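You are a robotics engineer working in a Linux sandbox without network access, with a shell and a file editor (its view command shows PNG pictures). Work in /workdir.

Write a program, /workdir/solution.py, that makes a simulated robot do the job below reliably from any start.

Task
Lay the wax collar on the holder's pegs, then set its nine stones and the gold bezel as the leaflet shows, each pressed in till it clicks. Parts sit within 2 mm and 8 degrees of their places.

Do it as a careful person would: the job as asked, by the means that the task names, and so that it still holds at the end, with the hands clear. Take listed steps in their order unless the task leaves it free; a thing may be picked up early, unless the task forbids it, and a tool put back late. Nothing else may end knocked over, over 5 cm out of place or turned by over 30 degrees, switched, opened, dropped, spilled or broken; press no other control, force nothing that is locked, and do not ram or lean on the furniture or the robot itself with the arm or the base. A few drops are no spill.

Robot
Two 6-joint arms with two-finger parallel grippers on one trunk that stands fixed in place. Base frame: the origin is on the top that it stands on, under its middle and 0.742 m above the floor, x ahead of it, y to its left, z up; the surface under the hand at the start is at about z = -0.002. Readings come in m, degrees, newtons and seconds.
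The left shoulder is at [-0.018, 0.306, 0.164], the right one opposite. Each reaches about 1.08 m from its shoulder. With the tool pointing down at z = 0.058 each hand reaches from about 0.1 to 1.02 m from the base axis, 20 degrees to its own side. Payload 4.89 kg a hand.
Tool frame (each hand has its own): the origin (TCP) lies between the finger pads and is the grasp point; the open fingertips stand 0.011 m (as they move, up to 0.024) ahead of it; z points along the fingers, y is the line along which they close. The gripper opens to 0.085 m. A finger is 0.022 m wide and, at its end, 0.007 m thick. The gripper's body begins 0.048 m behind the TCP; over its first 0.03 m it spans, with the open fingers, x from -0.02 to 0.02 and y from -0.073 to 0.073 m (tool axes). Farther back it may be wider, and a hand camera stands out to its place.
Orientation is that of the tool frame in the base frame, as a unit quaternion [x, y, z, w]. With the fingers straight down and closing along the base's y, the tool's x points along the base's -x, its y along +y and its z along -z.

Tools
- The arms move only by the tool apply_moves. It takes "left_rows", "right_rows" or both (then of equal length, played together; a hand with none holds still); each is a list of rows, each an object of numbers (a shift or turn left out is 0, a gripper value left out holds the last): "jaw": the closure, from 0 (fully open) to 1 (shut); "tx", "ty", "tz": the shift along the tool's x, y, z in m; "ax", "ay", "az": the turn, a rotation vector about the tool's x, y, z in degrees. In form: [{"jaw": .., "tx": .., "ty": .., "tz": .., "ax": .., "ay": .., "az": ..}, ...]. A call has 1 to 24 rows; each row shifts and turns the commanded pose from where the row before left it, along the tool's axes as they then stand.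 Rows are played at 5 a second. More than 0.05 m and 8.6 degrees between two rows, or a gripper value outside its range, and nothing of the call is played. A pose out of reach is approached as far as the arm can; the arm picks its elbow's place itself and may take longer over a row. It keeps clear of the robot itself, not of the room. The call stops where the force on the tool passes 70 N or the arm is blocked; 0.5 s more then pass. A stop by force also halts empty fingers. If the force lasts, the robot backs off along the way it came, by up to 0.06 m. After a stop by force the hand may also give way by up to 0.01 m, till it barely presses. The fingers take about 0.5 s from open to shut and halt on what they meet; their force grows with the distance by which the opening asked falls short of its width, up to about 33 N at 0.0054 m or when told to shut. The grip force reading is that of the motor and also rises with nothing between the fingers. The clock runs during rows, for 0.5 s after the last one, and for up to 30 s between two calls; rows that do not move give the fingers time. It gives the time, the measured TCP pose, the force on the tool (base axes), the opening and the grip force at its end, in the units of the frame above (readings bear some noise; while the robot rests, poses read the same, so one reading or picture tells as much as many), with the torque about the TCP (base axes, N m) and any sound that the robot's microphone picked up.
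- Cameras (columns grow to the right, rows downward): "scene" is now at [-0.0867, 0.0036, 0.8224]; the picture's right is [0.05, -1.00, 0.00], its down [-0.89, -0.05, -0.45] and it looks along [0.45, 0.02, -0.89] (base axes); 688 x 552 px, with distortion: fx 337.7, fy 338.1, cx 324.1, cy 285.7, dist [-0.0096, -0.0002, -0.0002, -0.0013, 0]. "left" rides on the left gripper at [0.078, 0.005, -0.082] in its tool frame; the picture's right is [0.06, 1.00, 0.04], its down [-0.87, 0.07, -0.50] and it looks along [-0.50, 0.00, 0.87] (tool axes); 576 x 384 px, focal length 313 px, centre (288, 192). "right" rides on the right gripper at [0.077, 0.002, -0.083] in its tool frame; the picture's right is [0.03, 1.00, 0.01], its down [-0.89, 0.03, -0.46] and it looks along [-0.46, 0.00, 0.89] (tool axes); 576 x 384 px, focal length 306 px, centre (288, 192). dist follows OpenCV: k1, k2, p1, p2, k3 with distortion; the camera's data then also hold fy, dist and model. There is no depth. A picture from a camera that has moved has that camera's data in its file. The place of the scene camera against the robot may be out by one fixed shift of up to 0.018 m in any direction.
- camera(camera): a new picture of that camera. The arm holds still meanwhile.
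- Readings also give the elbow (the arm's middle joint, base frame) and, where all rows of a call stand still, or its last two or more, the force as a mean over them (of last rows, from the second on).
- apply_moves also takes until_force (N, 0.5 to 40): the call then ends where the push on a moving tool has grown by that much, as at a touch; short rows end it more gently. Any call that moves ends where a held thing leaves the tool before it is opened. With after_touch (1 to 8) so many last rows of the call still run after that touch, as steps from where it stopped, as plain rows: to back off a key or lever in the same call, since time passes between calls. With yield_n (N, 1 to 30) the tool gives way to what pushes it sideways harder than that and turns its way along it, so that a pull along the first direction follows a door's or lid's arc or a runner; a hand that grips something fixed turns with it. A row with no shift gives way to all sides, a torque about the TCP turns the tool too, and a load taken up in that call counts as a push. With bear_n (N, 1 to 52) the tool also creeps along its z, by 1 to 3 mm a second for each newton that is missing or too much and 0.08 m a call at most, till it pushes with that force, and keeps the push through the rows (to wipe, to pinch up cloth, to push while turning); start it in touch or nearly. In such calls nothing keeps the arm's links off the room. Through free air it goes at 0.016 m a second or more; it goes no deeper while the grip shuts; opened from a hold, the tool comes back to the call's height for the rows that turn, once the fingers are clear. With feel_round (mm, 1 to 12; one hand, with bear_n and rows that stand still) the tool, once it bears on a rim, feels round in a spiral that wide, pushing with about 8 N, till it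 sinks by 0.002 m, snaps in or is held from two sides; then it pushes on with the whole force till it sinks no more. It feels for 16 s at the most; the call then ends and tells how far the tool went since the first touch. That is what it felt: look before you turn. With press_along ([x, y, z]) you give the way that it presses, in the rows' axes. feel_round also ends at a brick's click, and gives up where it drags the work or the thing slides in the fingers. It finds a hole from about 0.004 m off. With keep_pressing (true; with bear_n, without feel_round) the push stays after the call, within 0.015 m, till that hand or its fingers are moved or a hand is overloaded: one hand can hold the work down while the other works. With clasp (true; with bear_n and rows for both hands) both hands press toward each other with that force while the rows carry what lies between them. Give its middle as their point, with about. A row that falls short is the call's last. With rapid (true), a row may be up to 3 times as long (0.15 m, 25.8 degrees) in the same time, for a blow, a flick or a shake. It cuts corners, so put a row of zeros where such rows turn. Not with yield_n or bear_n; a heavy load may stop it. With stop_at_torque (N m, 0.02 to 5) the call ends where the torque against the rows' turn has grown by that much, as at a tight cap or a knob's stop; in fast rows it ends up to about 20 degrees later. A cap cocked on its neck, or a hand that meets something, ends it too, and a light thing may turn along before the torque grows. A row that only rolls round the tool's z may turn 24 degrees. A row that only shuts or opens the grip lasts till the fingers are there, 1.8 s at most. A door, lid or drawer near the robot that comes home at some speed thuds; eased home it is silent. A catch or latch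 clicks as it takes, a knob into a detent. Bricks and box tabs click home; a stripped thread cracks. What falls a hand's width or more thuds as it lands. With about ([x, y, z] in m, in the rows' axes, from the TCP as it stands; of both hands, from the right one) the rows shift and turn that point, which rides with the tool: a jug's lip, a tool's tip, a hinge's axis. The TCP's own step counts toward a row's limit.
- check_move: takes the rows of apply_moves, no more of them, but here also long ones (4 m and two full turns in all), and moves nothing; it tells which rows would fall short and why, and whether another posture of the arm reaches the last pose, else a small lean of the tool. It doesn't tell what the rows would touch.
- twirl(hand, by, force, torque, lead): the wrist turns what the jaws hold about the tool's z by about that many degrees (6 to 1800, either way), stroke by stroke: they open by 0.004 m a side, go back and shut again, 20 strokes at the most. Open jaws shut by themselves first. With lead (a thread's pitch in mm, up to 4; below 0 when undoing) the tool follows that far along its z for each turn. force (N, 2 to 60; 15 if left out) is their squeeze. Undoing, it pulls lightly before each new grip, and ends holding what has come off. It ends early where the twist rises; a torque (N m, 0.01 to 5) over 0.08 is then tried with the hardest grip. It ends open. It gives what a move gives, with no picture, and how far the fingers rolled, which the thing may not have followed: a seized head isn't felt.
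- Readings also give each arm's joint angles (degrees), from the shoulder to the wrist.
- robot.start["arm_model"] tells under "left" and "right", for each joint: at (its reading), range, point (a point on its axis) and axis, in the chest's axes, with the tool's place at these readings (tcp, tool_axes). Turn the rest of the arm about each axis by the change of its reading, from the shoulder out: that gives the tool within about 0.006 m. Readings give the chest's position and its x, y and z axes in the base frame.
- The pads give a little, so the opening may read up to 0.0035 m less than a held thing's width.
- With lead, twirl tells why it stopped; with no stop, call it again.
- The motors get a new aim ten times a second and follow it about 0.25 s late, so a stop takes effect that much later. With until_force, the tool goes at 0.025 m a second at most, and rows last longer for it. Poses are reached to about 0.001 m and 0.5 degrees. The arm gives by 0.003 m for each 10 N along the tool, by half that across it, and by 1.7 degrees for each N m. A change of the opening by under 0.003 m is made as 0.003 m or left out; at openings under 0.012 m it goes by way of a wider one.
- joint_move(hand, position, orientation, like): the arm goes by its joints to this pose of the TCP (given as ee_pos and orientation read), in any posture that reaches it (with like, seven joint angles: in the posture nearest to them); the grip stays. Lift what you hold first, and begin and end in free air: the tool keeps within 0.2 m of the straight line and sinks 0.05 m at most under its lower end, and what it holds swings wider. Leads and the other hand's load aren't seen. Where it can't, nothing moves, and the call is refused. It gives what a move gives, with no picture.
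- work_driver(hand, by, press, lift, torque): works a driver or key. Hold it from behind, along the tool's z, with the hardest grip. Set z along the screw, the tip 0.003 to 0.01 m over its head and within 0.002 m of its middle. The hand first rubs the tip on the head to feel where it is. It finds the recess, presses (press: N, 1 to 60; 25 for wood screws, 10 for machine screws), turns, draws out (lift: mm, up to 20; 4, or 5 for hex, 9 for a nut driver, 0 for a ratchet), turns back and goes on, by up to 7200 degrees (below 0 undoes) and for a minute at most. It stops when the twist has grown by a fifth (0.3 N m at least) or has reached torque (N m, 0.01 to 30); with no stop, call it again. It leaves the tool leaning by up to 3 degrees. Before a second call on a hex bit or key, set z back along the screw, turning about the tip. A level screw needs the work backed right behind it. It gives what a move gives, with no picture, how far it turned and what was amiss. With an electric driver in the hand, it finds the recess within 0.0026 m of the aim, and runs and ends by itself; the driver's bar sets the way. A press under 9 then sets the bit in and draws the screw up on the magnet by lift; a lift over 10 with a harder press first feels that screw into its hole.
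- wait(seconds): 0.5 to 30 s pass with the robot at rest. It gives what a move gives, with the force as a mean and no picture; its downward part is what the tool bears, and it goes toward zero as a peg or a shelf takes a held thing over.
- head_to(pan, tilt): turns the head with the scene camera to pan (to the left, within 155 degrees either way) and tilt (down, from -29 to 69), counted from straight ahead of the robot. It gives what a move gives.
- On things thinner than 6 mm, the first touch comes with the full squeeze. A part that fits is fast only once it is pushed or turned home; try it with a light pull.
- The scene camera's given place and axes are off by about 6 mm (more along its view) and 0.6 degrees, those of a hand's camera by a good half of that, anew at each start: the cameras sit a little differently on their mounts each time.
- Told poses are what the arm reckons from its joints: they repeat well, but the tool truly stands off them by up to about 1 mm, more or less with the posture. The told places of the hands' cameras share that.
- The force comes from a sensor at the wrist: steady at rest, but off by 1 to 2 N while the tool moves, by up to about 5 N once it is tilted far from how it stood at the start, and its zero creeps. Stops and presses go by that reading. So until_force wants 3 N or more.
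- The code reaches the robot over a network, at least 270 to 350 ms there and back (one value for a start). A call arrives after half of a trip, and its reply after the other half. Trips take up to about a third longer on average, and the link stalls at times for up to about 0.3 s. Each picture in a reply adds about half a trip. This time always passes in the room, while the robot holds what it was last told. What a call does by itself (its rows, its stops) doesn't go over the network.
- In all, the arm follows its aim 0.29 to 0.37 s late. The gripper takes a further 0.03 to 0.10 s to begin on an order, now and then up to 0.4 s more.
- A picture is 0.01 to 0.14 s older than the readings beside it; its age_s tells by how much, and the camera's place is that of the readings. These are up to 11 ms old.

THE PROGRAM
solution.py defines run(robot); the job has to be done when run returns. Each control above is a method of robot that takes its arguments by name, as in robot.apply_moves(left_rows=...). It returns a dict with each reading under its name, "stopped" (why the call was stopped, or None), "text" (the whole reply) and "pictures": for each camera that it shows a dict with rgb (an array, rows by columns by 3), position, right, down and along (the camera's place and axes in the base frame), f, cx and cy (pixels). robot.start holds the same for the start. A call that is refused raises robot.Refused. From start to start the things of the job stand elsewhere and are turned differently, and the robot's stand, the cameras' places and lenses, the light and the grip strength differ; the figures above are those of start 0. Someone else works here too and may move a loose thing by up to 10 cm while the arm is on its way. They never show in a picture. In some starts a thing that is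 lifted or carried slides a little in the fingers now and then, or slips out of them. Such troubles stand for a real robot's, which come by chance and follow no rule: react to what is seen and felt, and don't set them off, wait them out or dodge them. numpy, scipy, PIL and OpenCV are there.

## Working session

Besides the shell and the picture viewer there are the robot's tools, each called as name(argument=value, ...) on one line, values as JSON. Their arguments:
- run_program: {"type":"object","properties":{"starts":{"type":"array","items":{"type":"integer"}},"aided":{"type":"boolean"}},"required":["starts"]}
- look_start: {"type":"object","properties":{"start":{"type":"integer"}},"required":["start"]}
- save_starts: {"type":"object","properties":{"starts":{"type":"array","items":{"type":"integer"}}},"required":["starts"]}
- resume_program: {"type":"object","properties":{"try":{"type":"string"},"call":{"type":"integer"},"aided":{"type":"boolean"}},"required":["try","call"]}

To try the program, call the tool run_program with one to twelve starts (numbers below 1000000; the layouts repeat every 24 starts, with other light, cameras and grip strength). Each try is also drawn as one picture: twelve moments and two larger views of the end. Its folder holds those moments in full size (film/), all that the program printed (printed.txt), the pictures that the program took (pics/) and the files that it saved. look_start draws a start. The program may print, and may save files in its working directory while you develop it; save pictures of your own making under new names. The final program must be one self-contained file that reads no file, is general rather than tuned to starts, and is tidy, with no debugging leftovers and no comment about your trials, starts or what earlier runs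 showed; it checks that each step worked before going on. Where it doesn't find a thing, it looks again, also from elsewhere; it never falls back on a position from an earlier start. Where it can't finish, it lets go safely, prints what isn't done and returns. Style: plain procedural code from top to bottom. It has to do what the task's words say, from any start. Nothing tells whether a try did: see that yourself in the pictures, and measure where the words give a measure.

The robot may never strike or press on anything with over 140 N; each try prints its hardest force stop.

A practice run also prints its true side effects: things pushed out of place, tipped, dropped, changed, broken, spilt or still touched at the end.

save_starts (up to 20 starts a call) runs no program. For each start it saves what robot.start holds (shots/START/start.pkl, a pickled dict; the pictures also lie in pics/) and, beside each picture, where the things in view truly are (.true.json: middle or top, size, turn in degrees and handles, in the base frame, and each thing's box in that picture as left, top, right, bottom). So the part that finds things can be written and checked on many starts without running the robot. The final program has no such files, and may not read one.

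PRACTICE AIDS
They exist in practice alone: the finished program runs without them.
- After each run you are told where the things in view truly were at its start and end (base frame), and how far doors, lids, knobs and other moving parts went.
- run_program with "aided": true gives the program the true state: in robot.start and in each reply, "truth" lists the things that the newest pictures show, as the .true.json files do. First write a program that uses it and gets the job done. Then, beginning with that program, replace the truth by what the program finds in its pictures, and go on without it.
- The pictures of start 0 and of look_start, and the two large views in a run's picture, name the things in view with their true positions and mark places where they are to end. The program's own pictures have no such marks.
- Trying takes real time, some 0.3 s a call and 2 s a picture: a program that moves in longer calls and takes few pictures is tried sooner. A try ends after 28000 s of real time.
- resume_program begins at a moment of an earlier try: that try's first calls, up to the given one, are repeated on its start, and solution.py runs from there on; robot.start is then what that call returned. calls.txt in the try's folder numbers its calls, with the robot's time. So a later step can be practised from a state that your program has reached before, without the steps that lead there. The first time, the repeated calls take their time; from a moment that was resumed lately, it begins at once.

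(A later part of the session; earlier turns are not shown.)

```bash
cd /workdir && grep -v "travel.*True\|look_at.*view\|glide.*True\|open_to([a-z]* 0)" runs/022_start0/trace.txt | cut -c1-175 | head -95
```

```text
   3 sweep(0) -> (8)
   5  open_to(right 85.30) -> None | <463.9 -424.9 434.2 y-0.1 t0.1> F[0.4, -0.1, 0.0] op85.3 g0.1  
  20  open_to(left 85.30) -> None | <99.2 130.1 698.7 y-0.0 t0.0> F[0.0, 0.1, 0.4] op85.3 g0.1  
  33 find_leaflet((8)) -> True
  33 spot_holder((8)) -> <361.0 8.0 23.3 y-90.0 t0.0>
  33 spot_collar((8)) -> <254.6 221.0 12.0 y-87.0 t0.0>
  33 measure_holder(left) -> (view view view view view view)
  53  fit_outline((view view view view view view) holder_outline <361.0 8.0 23.3 y-90.0 t0.0>) -> {pose:<360.4 12.2 26.1 y-89.6 t0.0> scale:1.01 mount:<2.3 -0.6 -2.0 y-0.0 t0.
  53  fit_outline((view view view view view view) holder_outline <360.4 12.2 26.1 y-89.6 t0.0>) -> {pose:<360.6 12.3 25.9 y-89.3 t0.0> scale:1.02 mount:<2.5 -2.0 -3.5 y-0.2 t0
  53 measure_holder(right) -> (view view view view view view)
  77  fit_outline((view view view view view view) holder_outline <361.0 8.0 23.3 y-90.0 t0.0>) -> {pose:<358.6 12.6 26.1 y-89.3 t0.0> scale:0.98 mount:<1.1 -0.0 -2.0 y-0.0 t0.
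  77  fit_outline((view view view view view view) holder_outline <358.6 12.6 26.1 y-89.3 t0.0>) -> {pose:<359.1 12.9 25.8 y-89.0 t0.0> scale:0.99 mount:<1.2 -1.2 -4.5 y-0.2 t0
  77 spot_parts((20) large oval stone [..]) -> (14)
  77 spot_parts((20) gold bezel [..]) -> ((0.46 [560.0, -296.0, 6.26]))
  77 spot_parts((20) square stone [..]) -> ((0.77 [450.0, -282.0, 6.26]) (0.64 [198.0, -230.0, 6.26]) (0.26 [580.0, -376.0, 6.26]) (0.16 [584.0, -350.0, 6.26]))
  77 spot_parts((20) small oval stone [..]) -> ((0.76 [208.0, -110.0, 6.26]) (0.72 [130.0, -206.0, 6.26]))
  77 spot_parts((20) round stone [..]) -> ((0.43 [422.0, -244.0, 6.26]) (0.40 [178.0, -294.0, 6.26]) (0.13 [592.0, -598.0, 6.26]))
  77 spot_parts((20) small round stone [..]) -> (20)
  77 lay_collar(<254.6 221.0 12.0 y-87.0 t0.0>) -> <0.1 -0.1 -0.0 y0.1 t0.0>
  77  locate_collar(right <254.6 221.0 12.0 y-87.0 t0.0>) -> <250.7 224.3 15.5 y-86.4 t0.8>
  83   spot_collar((view view) 13.24) -> <250.3 224.8 12.0 y-87.0 t0.0>
  83   fit_outline((view view) collar_outline <254.6 221.0 12.0 y-87.0 t0.0>) -> {pose:<250.7 224.3 15.5 y-86.4 t0.8> scale:0.99 match:0.92}
  83   fit_outline((view view) collar_outline <250.3 224.8 12.0 y-87.0 t0.0>) -> {pose:<250.7 224.3 15.5 y-86.4 t0.8> scale:0.99 match:0.92}
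  83  carry_collar(right <250.7 224.3 15.5 y-86.4 t0.8> <0.0 87.5 19.0 y-0.0 t0.0>) -> <359.2 12.7 28.4 y-89.1 t0.0>
  83   open_to(right 43.88) -> None | <184.4 225.5 122.4 y163.0 t2.9> F[0.6, -0.5, 0.4] op44.0 g0.0  
  89   fit_outline((view) collar_outline <250.7 224.3 15.5 y-86.4 t0.8>) -> {pose:<250.5 224.2 15.1 y-86.3 t0.6> scale:0.99 match:0.90}
  89   lower_until_touch(right <163.1 218.8 33.3 y-86.4 t0.8> 1.50) -> 1.01
  89    glide(right <163.1 218.8 31.8 y-86.4 t0.8> 1.50 until_force=3) -> False | <162.7 218.9 34.3 y-86.5 t0.8> F[-0.1, -0.2, 1.0] op44.0 g0.0  d): the force on the tool chan
  90   grip_lightly(right 37.88) -> True
  90    open_to(right 37.38) -> None | <162.8 219.0 35.1 y-86.4 t0.7> F[-0.6, 0.3, 2.5] op37.9 g2.4  
  95   fit_outline((view) collar_outline <359.0 13.6 50.1 y-88.8 t0.1>) -> {pose:<358.3 13.8 48.7 y-88.6 t0.6> scale:0.99 match:0.93}
  96   lower_until_touch(right <271.8 11.9 50.9 y-89.3 t0.5> 0.50) -> -1.07
  97   open_to(right 45.90) -> None | <271.9 11.8 49.7 y-89.4 t0.5> F[-0.5, -0.2, 0.6] op45.6 g0.0  
  99  locate_collar(right <359.2 12.7 28.4 y-89.1 t0.0>) -> <359.1 12.7 29.6 y-89.0 t1.0>
 108   spot_collar((view view) 29.64) -> <360.3 12.8 28.4 y-87.0 t0.0>
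 108   fit_outline((view view) collar_outline <359.2 12.7 28.4 y-89.1 t0.0>) -> {pose:<359.1 12.7 29.6 y-89.0 t1.0> scale:0.99 match:0.86}
 108   fit_outline((view view) collar_outline <360.3 12.8 28.4 y-87.0 t0.0>) -> {pose:<359.1 12.7 29.6 y-89.0 t1.0> scale:0.99 match:0.86}
 108 set_part(large oval stone 0.00 <0.1 -0.1 -0.0 y0.1 t0.0>) -> True
 108  check_sighting(large oval stone [344.0, -304.0, 6.26]) -> (right <338.3 -301.5 3.7 y28.0 t0.0> view)
 111   spot_parts((view) large oval stone [..]) -> ((0.78 [343.0, -304.0, 6.26]))
 114   fit_part((view view) large oval stone [343.0, -304.0, 6.26]) -> {pose:<341.0 -302.0 0.7 y28.1 t0.0> scale:0.99 match:0.52}
 118   fit_part((view view view) large oval stone [343.0, -304.0, 6.26]) -> {pose:<338.5 -301.5 3.5 y27.0 t0.0> scale:0.99 match:0.67}
 121   fit_part((view view view view) large oval stone [343.0, -304.0, 6.26]) -> {pose:<338.3 -301.5 3.7 y28.0 t0.0> scale:0.99 match:0.70}
 121  take_part(right large oval stone <338.3 -301.5 3.7 y28.0 t0.0> view) -> <0.3 0.0 27.1 y90.1 t0.0>
 121   open_to(right 24.80) -> None | <339.7 -299.8 88.3 y161.4 t20.1> F[-0.1, -0.1, 0.2] op24.8 g0.1  
 125   fit_outline((view) outline <338.3 -301.5 3.7 y28.0 t0.0>) -> {pose:<338.3 -301.7 3.6 y28.0 t0.0> scale:0.99 match:0.57}
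 126   lower_until_touch(right <338.3 -301.7 30.9 y118.0 t0.0> 0) -> -0.30
 129  press_in(right large oval stone <271.6 11.2 29.6 y-89.0 t0.0> 0.00 <0.3 0.0 27.1 y90.1 t0.0>) -> True
 131   grip_as_seen(right large oval stone <0.3 0.0 27.1 y90.1 t0.0>) -> <0.3 0.0 27.1 y90.1 t0.0>
 132    fit_outline((view) outline <272.7 10.6 47.2 y90.8 t0.3>) -> {pose:<272.8 10.6 47.1 y90.9 t0.3> scale:0.99 match:0.85}
 132    fit_outline((view) outline <272.7 10.6 47.2 y90.8 t0.3>) -> {pose:<273.1 10.8 47.3 y94.0 t3.8> scale:0.99 match:0.91}
 133   lower_until_touch(right <271.3 11.2 56.8 y-178.8 t0.0> 4) -> 0.95
 133    glide(right <271.3 11.2 52.8 y-178.8 t0.0> 1.50 until_force=3) -> False | <271.9 11.5 57.7 y-179.1 t0.4> F[-0.1, -0.2, 0.8] op18.3 g32.9  d): the force on the tool cha
 134   press(right 16) -> False | <272.2 11.9 57.3 y-179.1 t0.4> F[-2.5, -3.2, 15.8] op18.3 g32.7  
 135   press(right 26) -> True | <272.0 11.7 56.5 y-179.1 t0.2> F[-5.1, -6.5, 24.8] op18.3 g33.2 snap 
 136  open_to(right 23.30) -> None | <271.8 11.6 57.5 y-179.1 t0.4> F[-0.5, 0.1, 0.3] op23.2 g0.1 pop 
 137  glide(right <272.0 11.7 86.5 y-179.1 t0.2> 8.00) -> False | <272.0 11.8 76.7 y-179.1 t0.4> F[0.0, -0.5, -0.2] op23.2 g0.0  
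 138 set_part(gold bezel 0.00 <0.1 -0.1 -0.0 y0.1 t0.0>) -> True
 138  check_sighting(gold bezel [560.0, -296.0, 6.26]) -> (right <564.3 -301.5 -2.2 y95.5 t0.0> view)
 142   spot_parts((view) gold bezel [..]) -> ((0.98 [564.0, -302.0, 6.26]))
 145   fit_part((view view) gold bezel [564.0, -302.0, 6.26]) -> {pose:<564.3 -301.5 -2.2 y95.5 t0.0> scale:0.99 match:0.85}
 145  take_part(right gold bezel <564.3 -301.5 -2.2 y95.5 t0.0> view) -> <0.2 0.0 26.4 y179.9 t0.1>
 145   open_to(right 41.22) -> None | <588.8 -307.6 115.4 y161.0 t24.8> F[-0.3, 0.5, 0.5] op40.7 g0.0  
 151   fit_outline((view) outline <564.3 -301.5 -2.2 y95.5 t0.0>) -> {pose:<564.3 -301.4 -2.3 y95.3 t0.0> scale:0.99 match:0.89}
 152   lower_until_touch(right <564.3 -301.4 24.0 y-84.7 t0.0> 0) -> 0.10
 155  press_in(right gold bezel <271.6 11.2 29.6 y-89.0 t0.0> 0.00 <0.2 0.0 26.4 y179.9 t0.1>) -> True
 157   grip_as_seen(right gold bezel <0.2 0.0 26.4 y179.9 t0.1>) -> <0.2 0.0 26.4 y179.9 t0.1>
 158    fit_outline((view) outline <272.7 11.9 47.3 y91.0 t0.0>) -> {pose:<272.7 12.3 47.1 y91.0 t0.3> scale:0.99 match:0.53}
 158    fit_outline((view) outline <272.7 11.9 47.3 y91.0 t0.0>) -> {pose:<274.4 14.3 47.0 y88.1 t11.0> scale:0.99 match:0.59}
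 159   lower_until_touch(right <271.6 11.0 56.0 y-89.0 t0.1> 4) -> 2.83
 159    glide(right <271.6 11.0 52.0 y-89.0 t0.1> 1.50 until_force=3) -> False | <271.4 11.7 58.8 y-89.0 t0.2> F[0.3, -0.2, 1.5] op34.9 g32.6  d): the force on the tool change
 160   press(right 26 feel_round=3) -> True | <271.1 10.3 57.0 y-89.3 t1.8> F[0.4, 0.2, 1.0] op34.9 g32.8 snap d): it sank and bears again, or is held from two
 161  open_to(right 39.90) -> None | <271.1 10.3 56.9 y-89.3 t1.8> F[0.2, -0.1, 0.0] op40.0 g0.0  
 163 set_part(square stone 20.20 <0.1 -0.1 -0.0 y0.1 t0.0>) -> True
 163  check_sighting(square stone [450.0, -282.0, 6.26]) -> (right <449.6 -283.6 -1.6 y37.0 t0.0> view)
 167   spot_parts((view) square stone [..]) -> ((0.75 [452.0, -284.0, 6.26]))
 170   fit_part((view view) square stone [452.0, -284.0, 6.26]) -> {pose:<449.6 -283.6 -1.6 y37.0 t0.0> scale:0.99 match:0.94}
 170  take_part(right square stone <449.6 -283.6 -1.6 y37.0 t0.0> view) -> <-0.1 -0.0 27.3 y180.0 t0.1>
 170   open_to(right 20.45) -> None | <449.4 -281.8 88.3 y-89.3 t24.9> F[-0.1, -0.4, -0.7] op20.0 g0.0  
 175   fit_outline((view) outline <449.6 -283.6 -1.6 y37.0 t0.0>) -> {pose:<449.8 -283.3 -1.7 y36.6 t0.0> scale:0.99 match:0.95}
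 176   lower_until_touch(right <449.8 -283.3 25.7 y-143.4 t0.0> 0) -> -0.25
 179  press_in(right square stone <277.5 -19.0 29.6 y-89.0 t0.0> 20.20 <-0.1 -0.0 27.3 y180.0 t0.1>) -> False
 181   grip_as_seen(right square stone <-0.1 -0.0 27.3 y180.0 t0.1>) -> <1.1 -0.2 27.6 y179.9 t12.5>
 182    fit_outline((view) outline <277.3 -18.9 47.3 y91.0 t0.1>) -> {pose:<277.3 -18.8 47.2 y91.0 t0.1> scale:0.99 match:0.60}
 182    fit_outline((view) outline <277.3 -18.9 47.3 y91.0 t0.1>) -> {pose:<277.1 -17.7 47.0 y91.1 t12.4> scale:0.99 match:0.91}
 182  put_down(right square stone <-0.1 -0.0 27.3 y180.0 t0.1>) -> [342.0, 192.0, 3.76]
 185   lower_until_touch(right <342.0 192.1 26.1 y-89.0 t0.0> 5) -> -0.30
 185    glide(right <342.0 192.1 21.1 y-89.0 t0.0> 1.50 until_force=3) -> False | <342.4 191.7 25.8 y-89.0 t0.1> F[0.0, 0.3, 0.8] op14.0 g33.3  nd): the force on the tool chan
 186   open_to(right 22.00) -> None | <342.4 191.7 25.8 y-89.0 t0.2> F[0.1, 0.3, 0.5] op22.0 g0.1  
 188  check_sighting(square stone [342.0, 192.0, 3.76]) -> (right <342.3 191.2 -1.8 y91.3 t0.0> view)
 192   spot_parts((view) square stone [..]) -> ((0.74 [345.0, 192.0, 6.26]))
 195   fit_part((view view) square stone [345.0, 192.0, 6.26]) -> {pose:<342.3 191.2 -1.8 y91.3 t0.0> scale:0.99 match:0.96}
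 195  take_part(right square stone <342.3 191.2 -1.8 y91.3 t0.0> view) -> <-0.3 -0.0 27.1 y-179.8 t0.2>
 195   open_to(right 20.45) -> None | <342.7 194.4 88.8 y-88.9 t24.8> F[0.3, -0.6, -1.3] op20.0 g0.1  
 200   fit_outline((view) outline <342.3 191.2 -1.8 y91.3 t0.0>) -> {pose:<342.5 191.4 -1.9 y91.4 t0.0> scale:0.99 match:0.92}
```

```bash
cd /workdir; wc -l src/*; cat src/1_head.py src/2_arm.py src/3_move.py
```

```text
  126 src/1_head.py
  130 src/2_arm.py
  132 src/3_move.py
  249 src/4_see.py
  147 src/5_fit.py
  196 src/6_look.py
  300 src/7_job.py
 1280 total
"""Lays the wax collar on the holder's pegs, then sets its nine stones and the gold bezel.

Lengths are in mm and angles in degrees. A pose is a 4 x 4 matrix in the base frame.
One hand works at a time, while the other is parked high up.
"""
import cv2
import numpy as np
from scipy import ndimage
from scipy.spatial.transform import Rotation

# The robot. The left arm is the mirror image of the right one.
SIDE = {'left': -1, 'right': 1}
OTHER = {'left': 'right', 'right': 'left'}
HUB = np.array([60.0, -420.0, 164.0])
UPPER_ARM, FOREARM, WRIST_ASIDE, WRIST_OUT, HAND_LENGTH = 425.0, 392.0, 134.0, 100.0, 242.0
PARKED = np.array([55.0, 260.0, 700.0, 0.0, 0.0, 55.0])
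FULL_OPENING = 85.3
UP = np.array([0.0, 0.0, 1.0])
CARRY_HEIGHT = 90.0
BODY_MARGIN = 22.0
OWN_WIDTH = 530.0

# The work at its usual size; all of it is scaled together by the size that the holder is seen to have.
# Holder and collar have their origin at the arc's centre, on their top face, and y toward the open side.
ARC_RADIUS = 88.5
BED_INNER, BED_OUTER, BED_ANGLE, BED_HEIGHT = 78.4, 98.45, 86.0, 10.5
BOARD_MIDDLE, BOARD_HALF, BOARD_HEIGHT, BOARD_ROUNDING = np.array([0, -53.4]), np.array([111.6, 62.8]), 16.8, 3.0
TAB_MIDDLE, TAB_HALF = (122.0, -65.5), 13.0
PEGS = np.array([[-87.43, -13.7, 0.0], [87.43, -13.7, 0.0]])
COLLAR_THICKNESS, COLLAR_ANGLE, EYELET_RADIUS = 3.9, 75.0, 6.8

# A part has its origin under its middle. 'repeat' is the turn after which it looks the same (0: round).
PARTS = {
    'large oval stone': dict(half=(9.0, 12.3), wall=7.8, dome=3.8, repeat=180, hue=(0.38, -0.75)),
    'gold bezel': dict(half=(14.05, 17.3), wall=7.2, dome=0.0, repeat=180, hue=(0.08, -0.30)),
    'square stone': dict(half=(6.8, 6.8), wall=7.3, dome=3.0, repeat=90, hue=(0.70, 0.06)),
    'small oval stone': dict(half=(5.85, 8.15), wall=7.7, dome=2.6, repeat=180, hue=(0.30, 0.57)),
    'round stone': dict(half=(6.3, 6.3), wall=7.7, dome=2.7, repeat=0, hue=(-0.56, 0.27)),
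    'small round stone': dict(half=(5.4, 5.4), wall=7.7, dome=2.5, repeat=0, hue=None),
}

# The leaflet's steps: each part, and the angle of its seat along the collar.
STEPS = [('large oval stone', 0.0), ('gold bezel', 0.0),
         ('square stone', 20.2), ('square stone', -20.2),
         ('small oval stone', 37.45), ('small oval stone', -37.45),
         ('round stone', 53.7), ('round stone', -53.7),
         ('small round stone', 68.8), ('small round stone', -68.8)]

BODY = {}   # the robot, its last reading, and for each hand its aim, load and camera corrections
ROOM = {}   # what has been seen at this start


# ---------------------------------------------------------------- geometry

def turn(x=0.0, y=0.0, z=0.0):
    """The rotation matrix of a rotation vector."""
    return cv2.Rodrigues(np.radians([x, y, z]))[0]


def pose(place=(0, 0, 0), axes=np.eye(3)):
    result = np.eye(4)
    result[:3, :3], result[:3, 3] = axes, place
    return result


def step_pose(step):
    """The pose made of a shift and a rotation vector."""
    return pose(step[:3], turn(*step[3:6]))


def inverse(frame):
    return pose(-frame[:3, 3] @ frame[:3, :3], frame[:3, :3].T)


def step_between(first, second):
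    """The shift and the rotation vector that lead from one pose to another, in the axes of the first."""
    change = inverse(first) @ second
    return np.r_[change[:3, 3], Rotation.from_matrix(change[:3, :3]).as_rotvec(degrees=True)]


def apply(frame, points):
    return np.asarray(points, float) @ frame[:3, :3].T + frame[:3, 3]


def raised(frame, by):
    return pose(by * UP) @ frame


def pointing_down(yaw, pitch=0.0):
    """Tool axes. At yaw 0 the camera is on the robot's side; pitch leans the wrist away from the camera."""
    return turn(z=yaw) @ np.diag([-1.0, 1.0, -1.0]) @ turn(y=pitch)


def yaw_of(frame):
    return np.degrees(np.arctan2(-frame[0, 1], frame[1, 1]))


def tilt_of(frame):
    return np.degrees(np.arccos(np.clip(frame[2, 2], -1, 1)))


def wrapped(angle, period=360.0):
    return (angle + period / 2) % period - period / 2


def length(vectors):
    return np.linalg.norm(vectors, axis=-1)


def unit(vectors):
    return vectors / np.maximum(length(vectors), 1e-9)[..., None]


def radial(angles):
    """The outward directions at these angles along the arc of holder or collar."""
    angles = np.radians(angles)
    return np.stack([np.sin(angles), -np.cos(angles), 0 * angles], axis=-1)


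def straight(first, second, stride=40.0, twist=7.5):
    """The poses along a straight way, without the first."""
    step = step_between(first, second)
    count = int(max(length(step[:3]) / stride, length(step[3:]) / twist)) + 1
    return [first @ step_pose(step * (k + 1) / count) for k in range(count)]


# ---------------------------------------------------------------- where the arms fit

def mirrored(hand, frame):
    flip = np.diag([1.0, SIDE[hand], 1.0, 1.0])
    return flip @ frame @ flip


def posture_of(hand, tool):
    """A tool pose as the arm's swing, the tool's reach and height, and the three angles of the wrist."""
    tool = mirrored(hand, tool)
    x, y, _ = tool[:3, 3] - HAND_LENGTH * tool[:3, 2] - HUB
    swing = np.degrees(np.arctan2(y, x) - np.arcsin(min(1.0, WRIST_ASIDE / np.hypot(x, y))))
    axes = turn(z=-swing) @ tool[:3, :3] @ pointing_down(0)
    nod, lean = np.degrees([np.arctan2(axes[0, 2], axes[2, 2]), np.arcsin(-axes[1, 2])])
    roll = -np.degrees(np.arctan2(axes[1, 0], axes[1, 1]))
    return np.array([swing, (tool[:3, 3] - HUB) @ turn(z=swing)[:, 0], tool[2, 3], nod, lean, roll])


def tool_of(hand, posture):
    swing, reach, height, nod, lean, roll = posture
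    axes = turn(y=nod) @ turn(x=lean) @ pointing_down(-roll)
    place = (reach, WRIST_ASIDE + HAND_LENGTH * axes[1, 2], height - HUB[2])
    return mirrored(hand, pose(HUB, turn(z=swing)) @ pose(place, axes))


def fingertip(opening):
    """How far the fingertips stand ahead of the tool's origin."""
    return 24.0 - 13.0 * (max(opening, 0.0) / 85.0) ** 2.5


def finger_boxes(opening, grow=0.0):
    """Boxes that hold the fingers, each as points on its edges in the tool frame."""
    inner, tip = opening / 2, fingertip(opening)
    sizes = ((11, inner + 7.5, -30, tip), (11, inner + 16, -50, tip - 14),
             (14, inner + 30, -60, tip - 38), (20, 63 + opening / 8.5, -70, tip - 60))
    return [np.array([[x * (half + grow), sign * y, z] for x in (-1, 0, 1)
                      for y in (inner - grow, outer + grow) for z in (back, front + grow)])
            for sign in (1, -1) for half, outer, back, front in sizes]


def balls_along(*links):
    """Rows of x, y, z and radius that fill links given as start, end, radius and count."""
    return np.vstack([np.c_[np.linspace(start, end, count), np.full(count, radius)]
                      for start, end, radius, count in links])


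POLE = balls_along(((0, 0, 10), (0, 0, 40), 50, 2), ((0, 0, 85), (40, 0, 85), 28, 3),
                   ((0, 0, 100), (-120, 0, 760), 28, 20), ((-110, -50, 830), (-110, 50, 830), 50, 3))
HAND = balls_along(((0, 0, -90), (0, 0, -140), 42, 3), ((50, 0, -92), (84, 0, -92), 24, 2))


def arm_balls(hand, tool):
    """Balls that fill the arm up to the elbow, and from there on; None if the pose is out of reach."""
    swing, _, _, nod, _, roll = posture_of(hand, tool)
    out, aside, _ = turn(z=swing).T
    same = mirrored(hand, tool)
    knuckle = same[:3, 3] - HAND_LENGTH * same[:3, 2]
    wrist = knuckle - WRIST_OUT * turn(z=swing) @ turn(y=nod)[:, 0]
    reach, rise = (wrist - HUB) @ out, wrist[2] - HUB[2]
    span = np.hypot(reach, rise)
    if not 135 < span < UPPER_ARM + FOREARM - 4 or abs(roll) > 171 or (knuckle - HUB) @ out < 120:
        return None
    lift = np.arctan2(reach, rise) - np.arccos((span ** 2 + UPPER_ARM ** 2 - FOREARM ** 2) / (2 * span * UPPER_ARM))
    elbow = HUB + UPPER_ARM * (np.sin(lift) * out + np.cos(lift) * UP)
    upper = balls_along((HUB - 150 * UP, HUB, 60, 5), (HUB + 38 * aside, HUB + 158 * aside, 60, 4),
                        (HUB + 138 * aside, elbow + 138 * aside, 50, 11), (elbow + 27 * aside, elbow + 147 * aside, 55, 4))
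    lower = balls_along((elbow + 7 * aside, wrist - 127 * aside, 38, 10), (wrist - 140 * aside, wrist, 40, 5),
                        (wrist, knuckle, 40, 4), (knuckle, knuckle + 70 * same[:3, 2], 40, 3))
    flip = (1, SIDE[hand], 1, 1)
    return upper * flip, np.vstack([lower * flip, np.c_[apply(tool, HAND[:, :3]), HAND[:, 3]]])


def gap_between(first, second):
    return (length(first[:, None, :3] - second[:, :3]) - first[:, 3:] - second[:, 3]).min()


def body_gap(hand, tool, fingers, others):
    """How near the arm comes to itself and to the balls of the rest of the robot."""
    balls = arm_balls(hand, tool)
    if balls is None:
        return -np.inf
    upper, lower = balls
    lower = np.vstack([lower, np.c_[apply(tool, fingers), np.zeros(len(fingers))]])
    return min(gap_between(lower[10:], upper), gap_between(np.vstack([upper, lower]), others))


def rest_of_body(hand):
    """The balls of the head's pole and of the other arm, parked."""
    return np.vstack([POLE, *arm_balls(OTHER[hand], tool_of(OTHER[hand], PARKED))])


def box_distance(outside):
    """The distance from a box, given how far points lie outside each pair of its faces."""
    outside = np.stack(outside, axis=-1)
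    return length(np.maximum(outside, 0)) + np.minimum(outside.max(axis=-1), 0)


def leaflet_distance(points):
    """The leaflet is a tent; its frame lies at the middle of its near foot, with x pointing into it."""
    x, y, z = np.moveaxis(apply(inverse(ROOM['leaflet']), points), -1, 0)
    ridge = 0.23 * ROOM['leaflet width']
    slope = (np.abs(x - ridge) - ridge) * np.sin(np.radians(70)) + z * np.cos(np.radians(70))
    return box_distance([np.maximum(slope, z - min(2.8 * ridge, 300)), np.abs(y) - ROOM['leaflet width'] / 2])


def holder_distance(points, hand='right'):
    x, y, z = np.moveaxis(apply(inverse(ROOM['holder'][hand]), points) / ROOM['scale'], -1, 0)
    board = box_distance([np.abs(x) - BOARD_HALF[0], np.abs(y - BOARD_MIDDLE[1]) - BOARD_HALF[1], z + BED_HEIGHT])
    bed = box_distance([np.abs(np.hypot(x, y) - ARC_RADIUS) - 10 + y / 11, y + 5, z - COLLAR_THICKNESS])
    return np.minimum(board, bed) * ROOM['scale']


def room_distance(points, hand='right'):
    """How far points lie from the things that stand on the table."""
    distance = leaflet_distance(points)
    if 'holder' in ROOM:
        distance = np.minimum(distance, holder_distance(points, hand))
    if 'clutter' in ROOM:
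        above = points[..., 2] - ROOM['table'] - 130
        distance = np.minimum(distance, box_distance([map_value(ROOM['clutter'], points), above]))
    return distance


def room_gap(hand, tool, fingers):
    """How near the arm, with these points in its tool frame, comes to the things round it."""
    balls = np.vstack([*arm_balls(hand, tool), np.c_[apply(tool, fingers), np.zeros(len(fingers))]])
    wall = ROOM['wall'] - balls[:, 1]
    return (np.minimum(room_distance(balls[:, :3], hand), wall) - balls[:, 3]).min()


# ---------------------------------------------------------------- moving

def reading(hand, name):
    return BODY['reading'][f'{hand}_{name}']


def tool_now(hand):
    return pose(np.array(reading(hand, 'ee_pos')) * 1000, Rotation.from_quat(reading(hand, 'orientation')).as_matrix())


def opening_now(hand):
    return reading(hand, 'opening') * 1000


def play(hand, rows, **options):
    """Plays rows; tells whether they ran to their end."""
    for first in range(0, len(rows), 24):
        BODY['reading'] = BODY['robot'].apply_moves(**{f'{hand}_rows': rows[first:first + 24]}, **options)
        if BODY['reading']['stopped']:
            return False
    return True


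def open_to(hand, opening):
    play(hand, [dict(jaw=float(np.clip(1 - opening / FULL_OPENING, 0, 1))), {}, {}])


def rows_along(path):
    steps = [step_between(*pair) / (1000, 1000, 1000, 1, 1, 1) for pair in zip(path, path[1:])]
    return [dict(zip(('tx', 'ty', 'tz', 'ax', 'ay', 'az'), step.tolist())) for step in steps]


def follow(hand, path, **options):
    """Moves the tool through these poses; tells whether it got to the last.

    Rows count from the robot's aim, which isn't told and which the arm meets only roughly.
    So the aim is reckoned along, and drawn toward the measured pose after each move.
    """
    ended = play(hand, rows_along([BODY['aim'][hand]] + path) + [{}, {}], **options)
    tool = tool_now(hand)
    miss = step_between(tool, path[-1])
    arrived = ended and length(miss[:3]) < 8 and length(miss[3:]) < 2
    limit = np.array([0.3, 0.3, 0.3, 0.22, 0.22, 0.22])
    BODY['aim'][hand] = tool @ step_pose(np.where(np.abs(miss) < 3 * limit, np.clip(0.7 * miss, -limit, limit), 0))
    return arrived


def glide(hand, goal, stride=25.0, **options):
    return follow(hand, straight(BODY['aim'][hand], goal, stride), **options)


def settle(hand, goal):
    """Takes out what a long move has left over."""
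    miss = step_between(tool_now(hand), goal)
    return np.abs(miss).max() < 0.7 or glide(hand, goal, 5.0)


def swung(hand, first, second, stride):
    """The poses on the way from one posture to another, without the first."""
    change = np.abs(second - first)
    way = length([np.radians(change[0]) * (max(first[1], second[1]) + 50), change[1], change[2]]) + 4.3 * change[4]
    twist = abs((second - first) @ (1, 0, 0, 0, 0, -1)) + change[0] / 2 + change[3] + change[4]
    count = int(max(way, 5.3 * twist) / stride) + 1
    return [tool_of(hand, posture) for posture in np.linspace(first, second, count + 1)[1:]]


def gaps_at(hand, tool, fingers, others):
    """The arm's clearance from the robot and from the room."""
    body = body_gap(hand, tool, fingers, others)
    return np.array([body, room_gap(hand, tool, fingers) if body > -np.inf else body])


def routes(hand, goal, stride):
    """Yields clear ways to a pose, the lowest first: straight up, round the arm's base, and straight down."""
    start = BODY['aim'][hand]
    fingers = np.vstack(finger_boxes(opening_now(hand)) + BODY['load'])
    others = np.vstack([POLE, *(arm_balls(OTHER[hand], tool_now(OTHER[hand])) or ())])

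    def clear(path):
        least = np.min([gaps_at(hand, path[k], fingers, others) for k in (0, -1)] + [(30, 20)], axis=0) - 2
        return least[0] > 0 and all((gaps_at(hand, tool, fingers, others) > least).all() for tool in path)

    for height in (CARRY_HEIGHT, 180, 350):
        ends = [raised(end, max(0, ROOM['table'] + height - end[2, 3])) for end in (start, goal)]
        rise, sink = straight(start, ends[0], stride), straight(ends[1], goal, stride)
        if not (clear([start] + rise) and clear([ends[1]] + sink)):
            continue
        first, last = (posture_of(hand, end) for end in ends)
        detours = [[np.r_[stop[0], reach, stop[2:]] for stop in between]
                   for between in ([(first + last) / 2], [first, last]) for reach in (420, 330, 520, 250)]
        for detour in [[]] + detours:
            stops = [first] + detour + [last]
            across = [tool for pair in zip(stops, stops[1:]) for tool in swung(hand, *pair, stride)]
            if clear([ends[0]] + across):
                yield rise + across, sink


def in_reach(hand, path):
    """Asks the robot whether it can follow this path."""
    path = [BODY['aim'][hand]] + path
    picked = np.unique(np.linspace(0, len(path) - 1, 25).round().astype(int))
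    try:
        reply = BODY['robot'].check_move(**{f'{hand}_rows': rows_along([path[k] for k in picked])})
    except BODY['robot'].Refused:
        return False
    return 'fall short' not in reply['text']


def travel(hand, goal, then=(), stride=40.0):
    """Takes the tool to a pose from which it can go on to those in then; tells whether it got there."""
    for across, sink in routes(hand, goal, stride):
        if in_reach(hand, across + sink + list(then)):
            if len(sink) == 1:
                return follow(hand, across + sink)
            return follow(hand, across) and glide(hand, goal)
    return False


def park(hand):
    goal = tool_of(hand, PARKED)
    for _ in range(3):
        if length(step_between(tool_now(hand), goal)) < 20 or travel(hand, goal):
            return True
    return False


def fits(hand, tool, opening=0.0, load=(), room=10.0):
    """Whether the arm has room in this pose while the other is parked."""
    fingers = np.vstack(finger_boxes(opening) + list(load))
    return bool((gaps_at(hand, tool, fingers, rest_of_body(hand)) > (BODY_MARGIN, room)).all())
```

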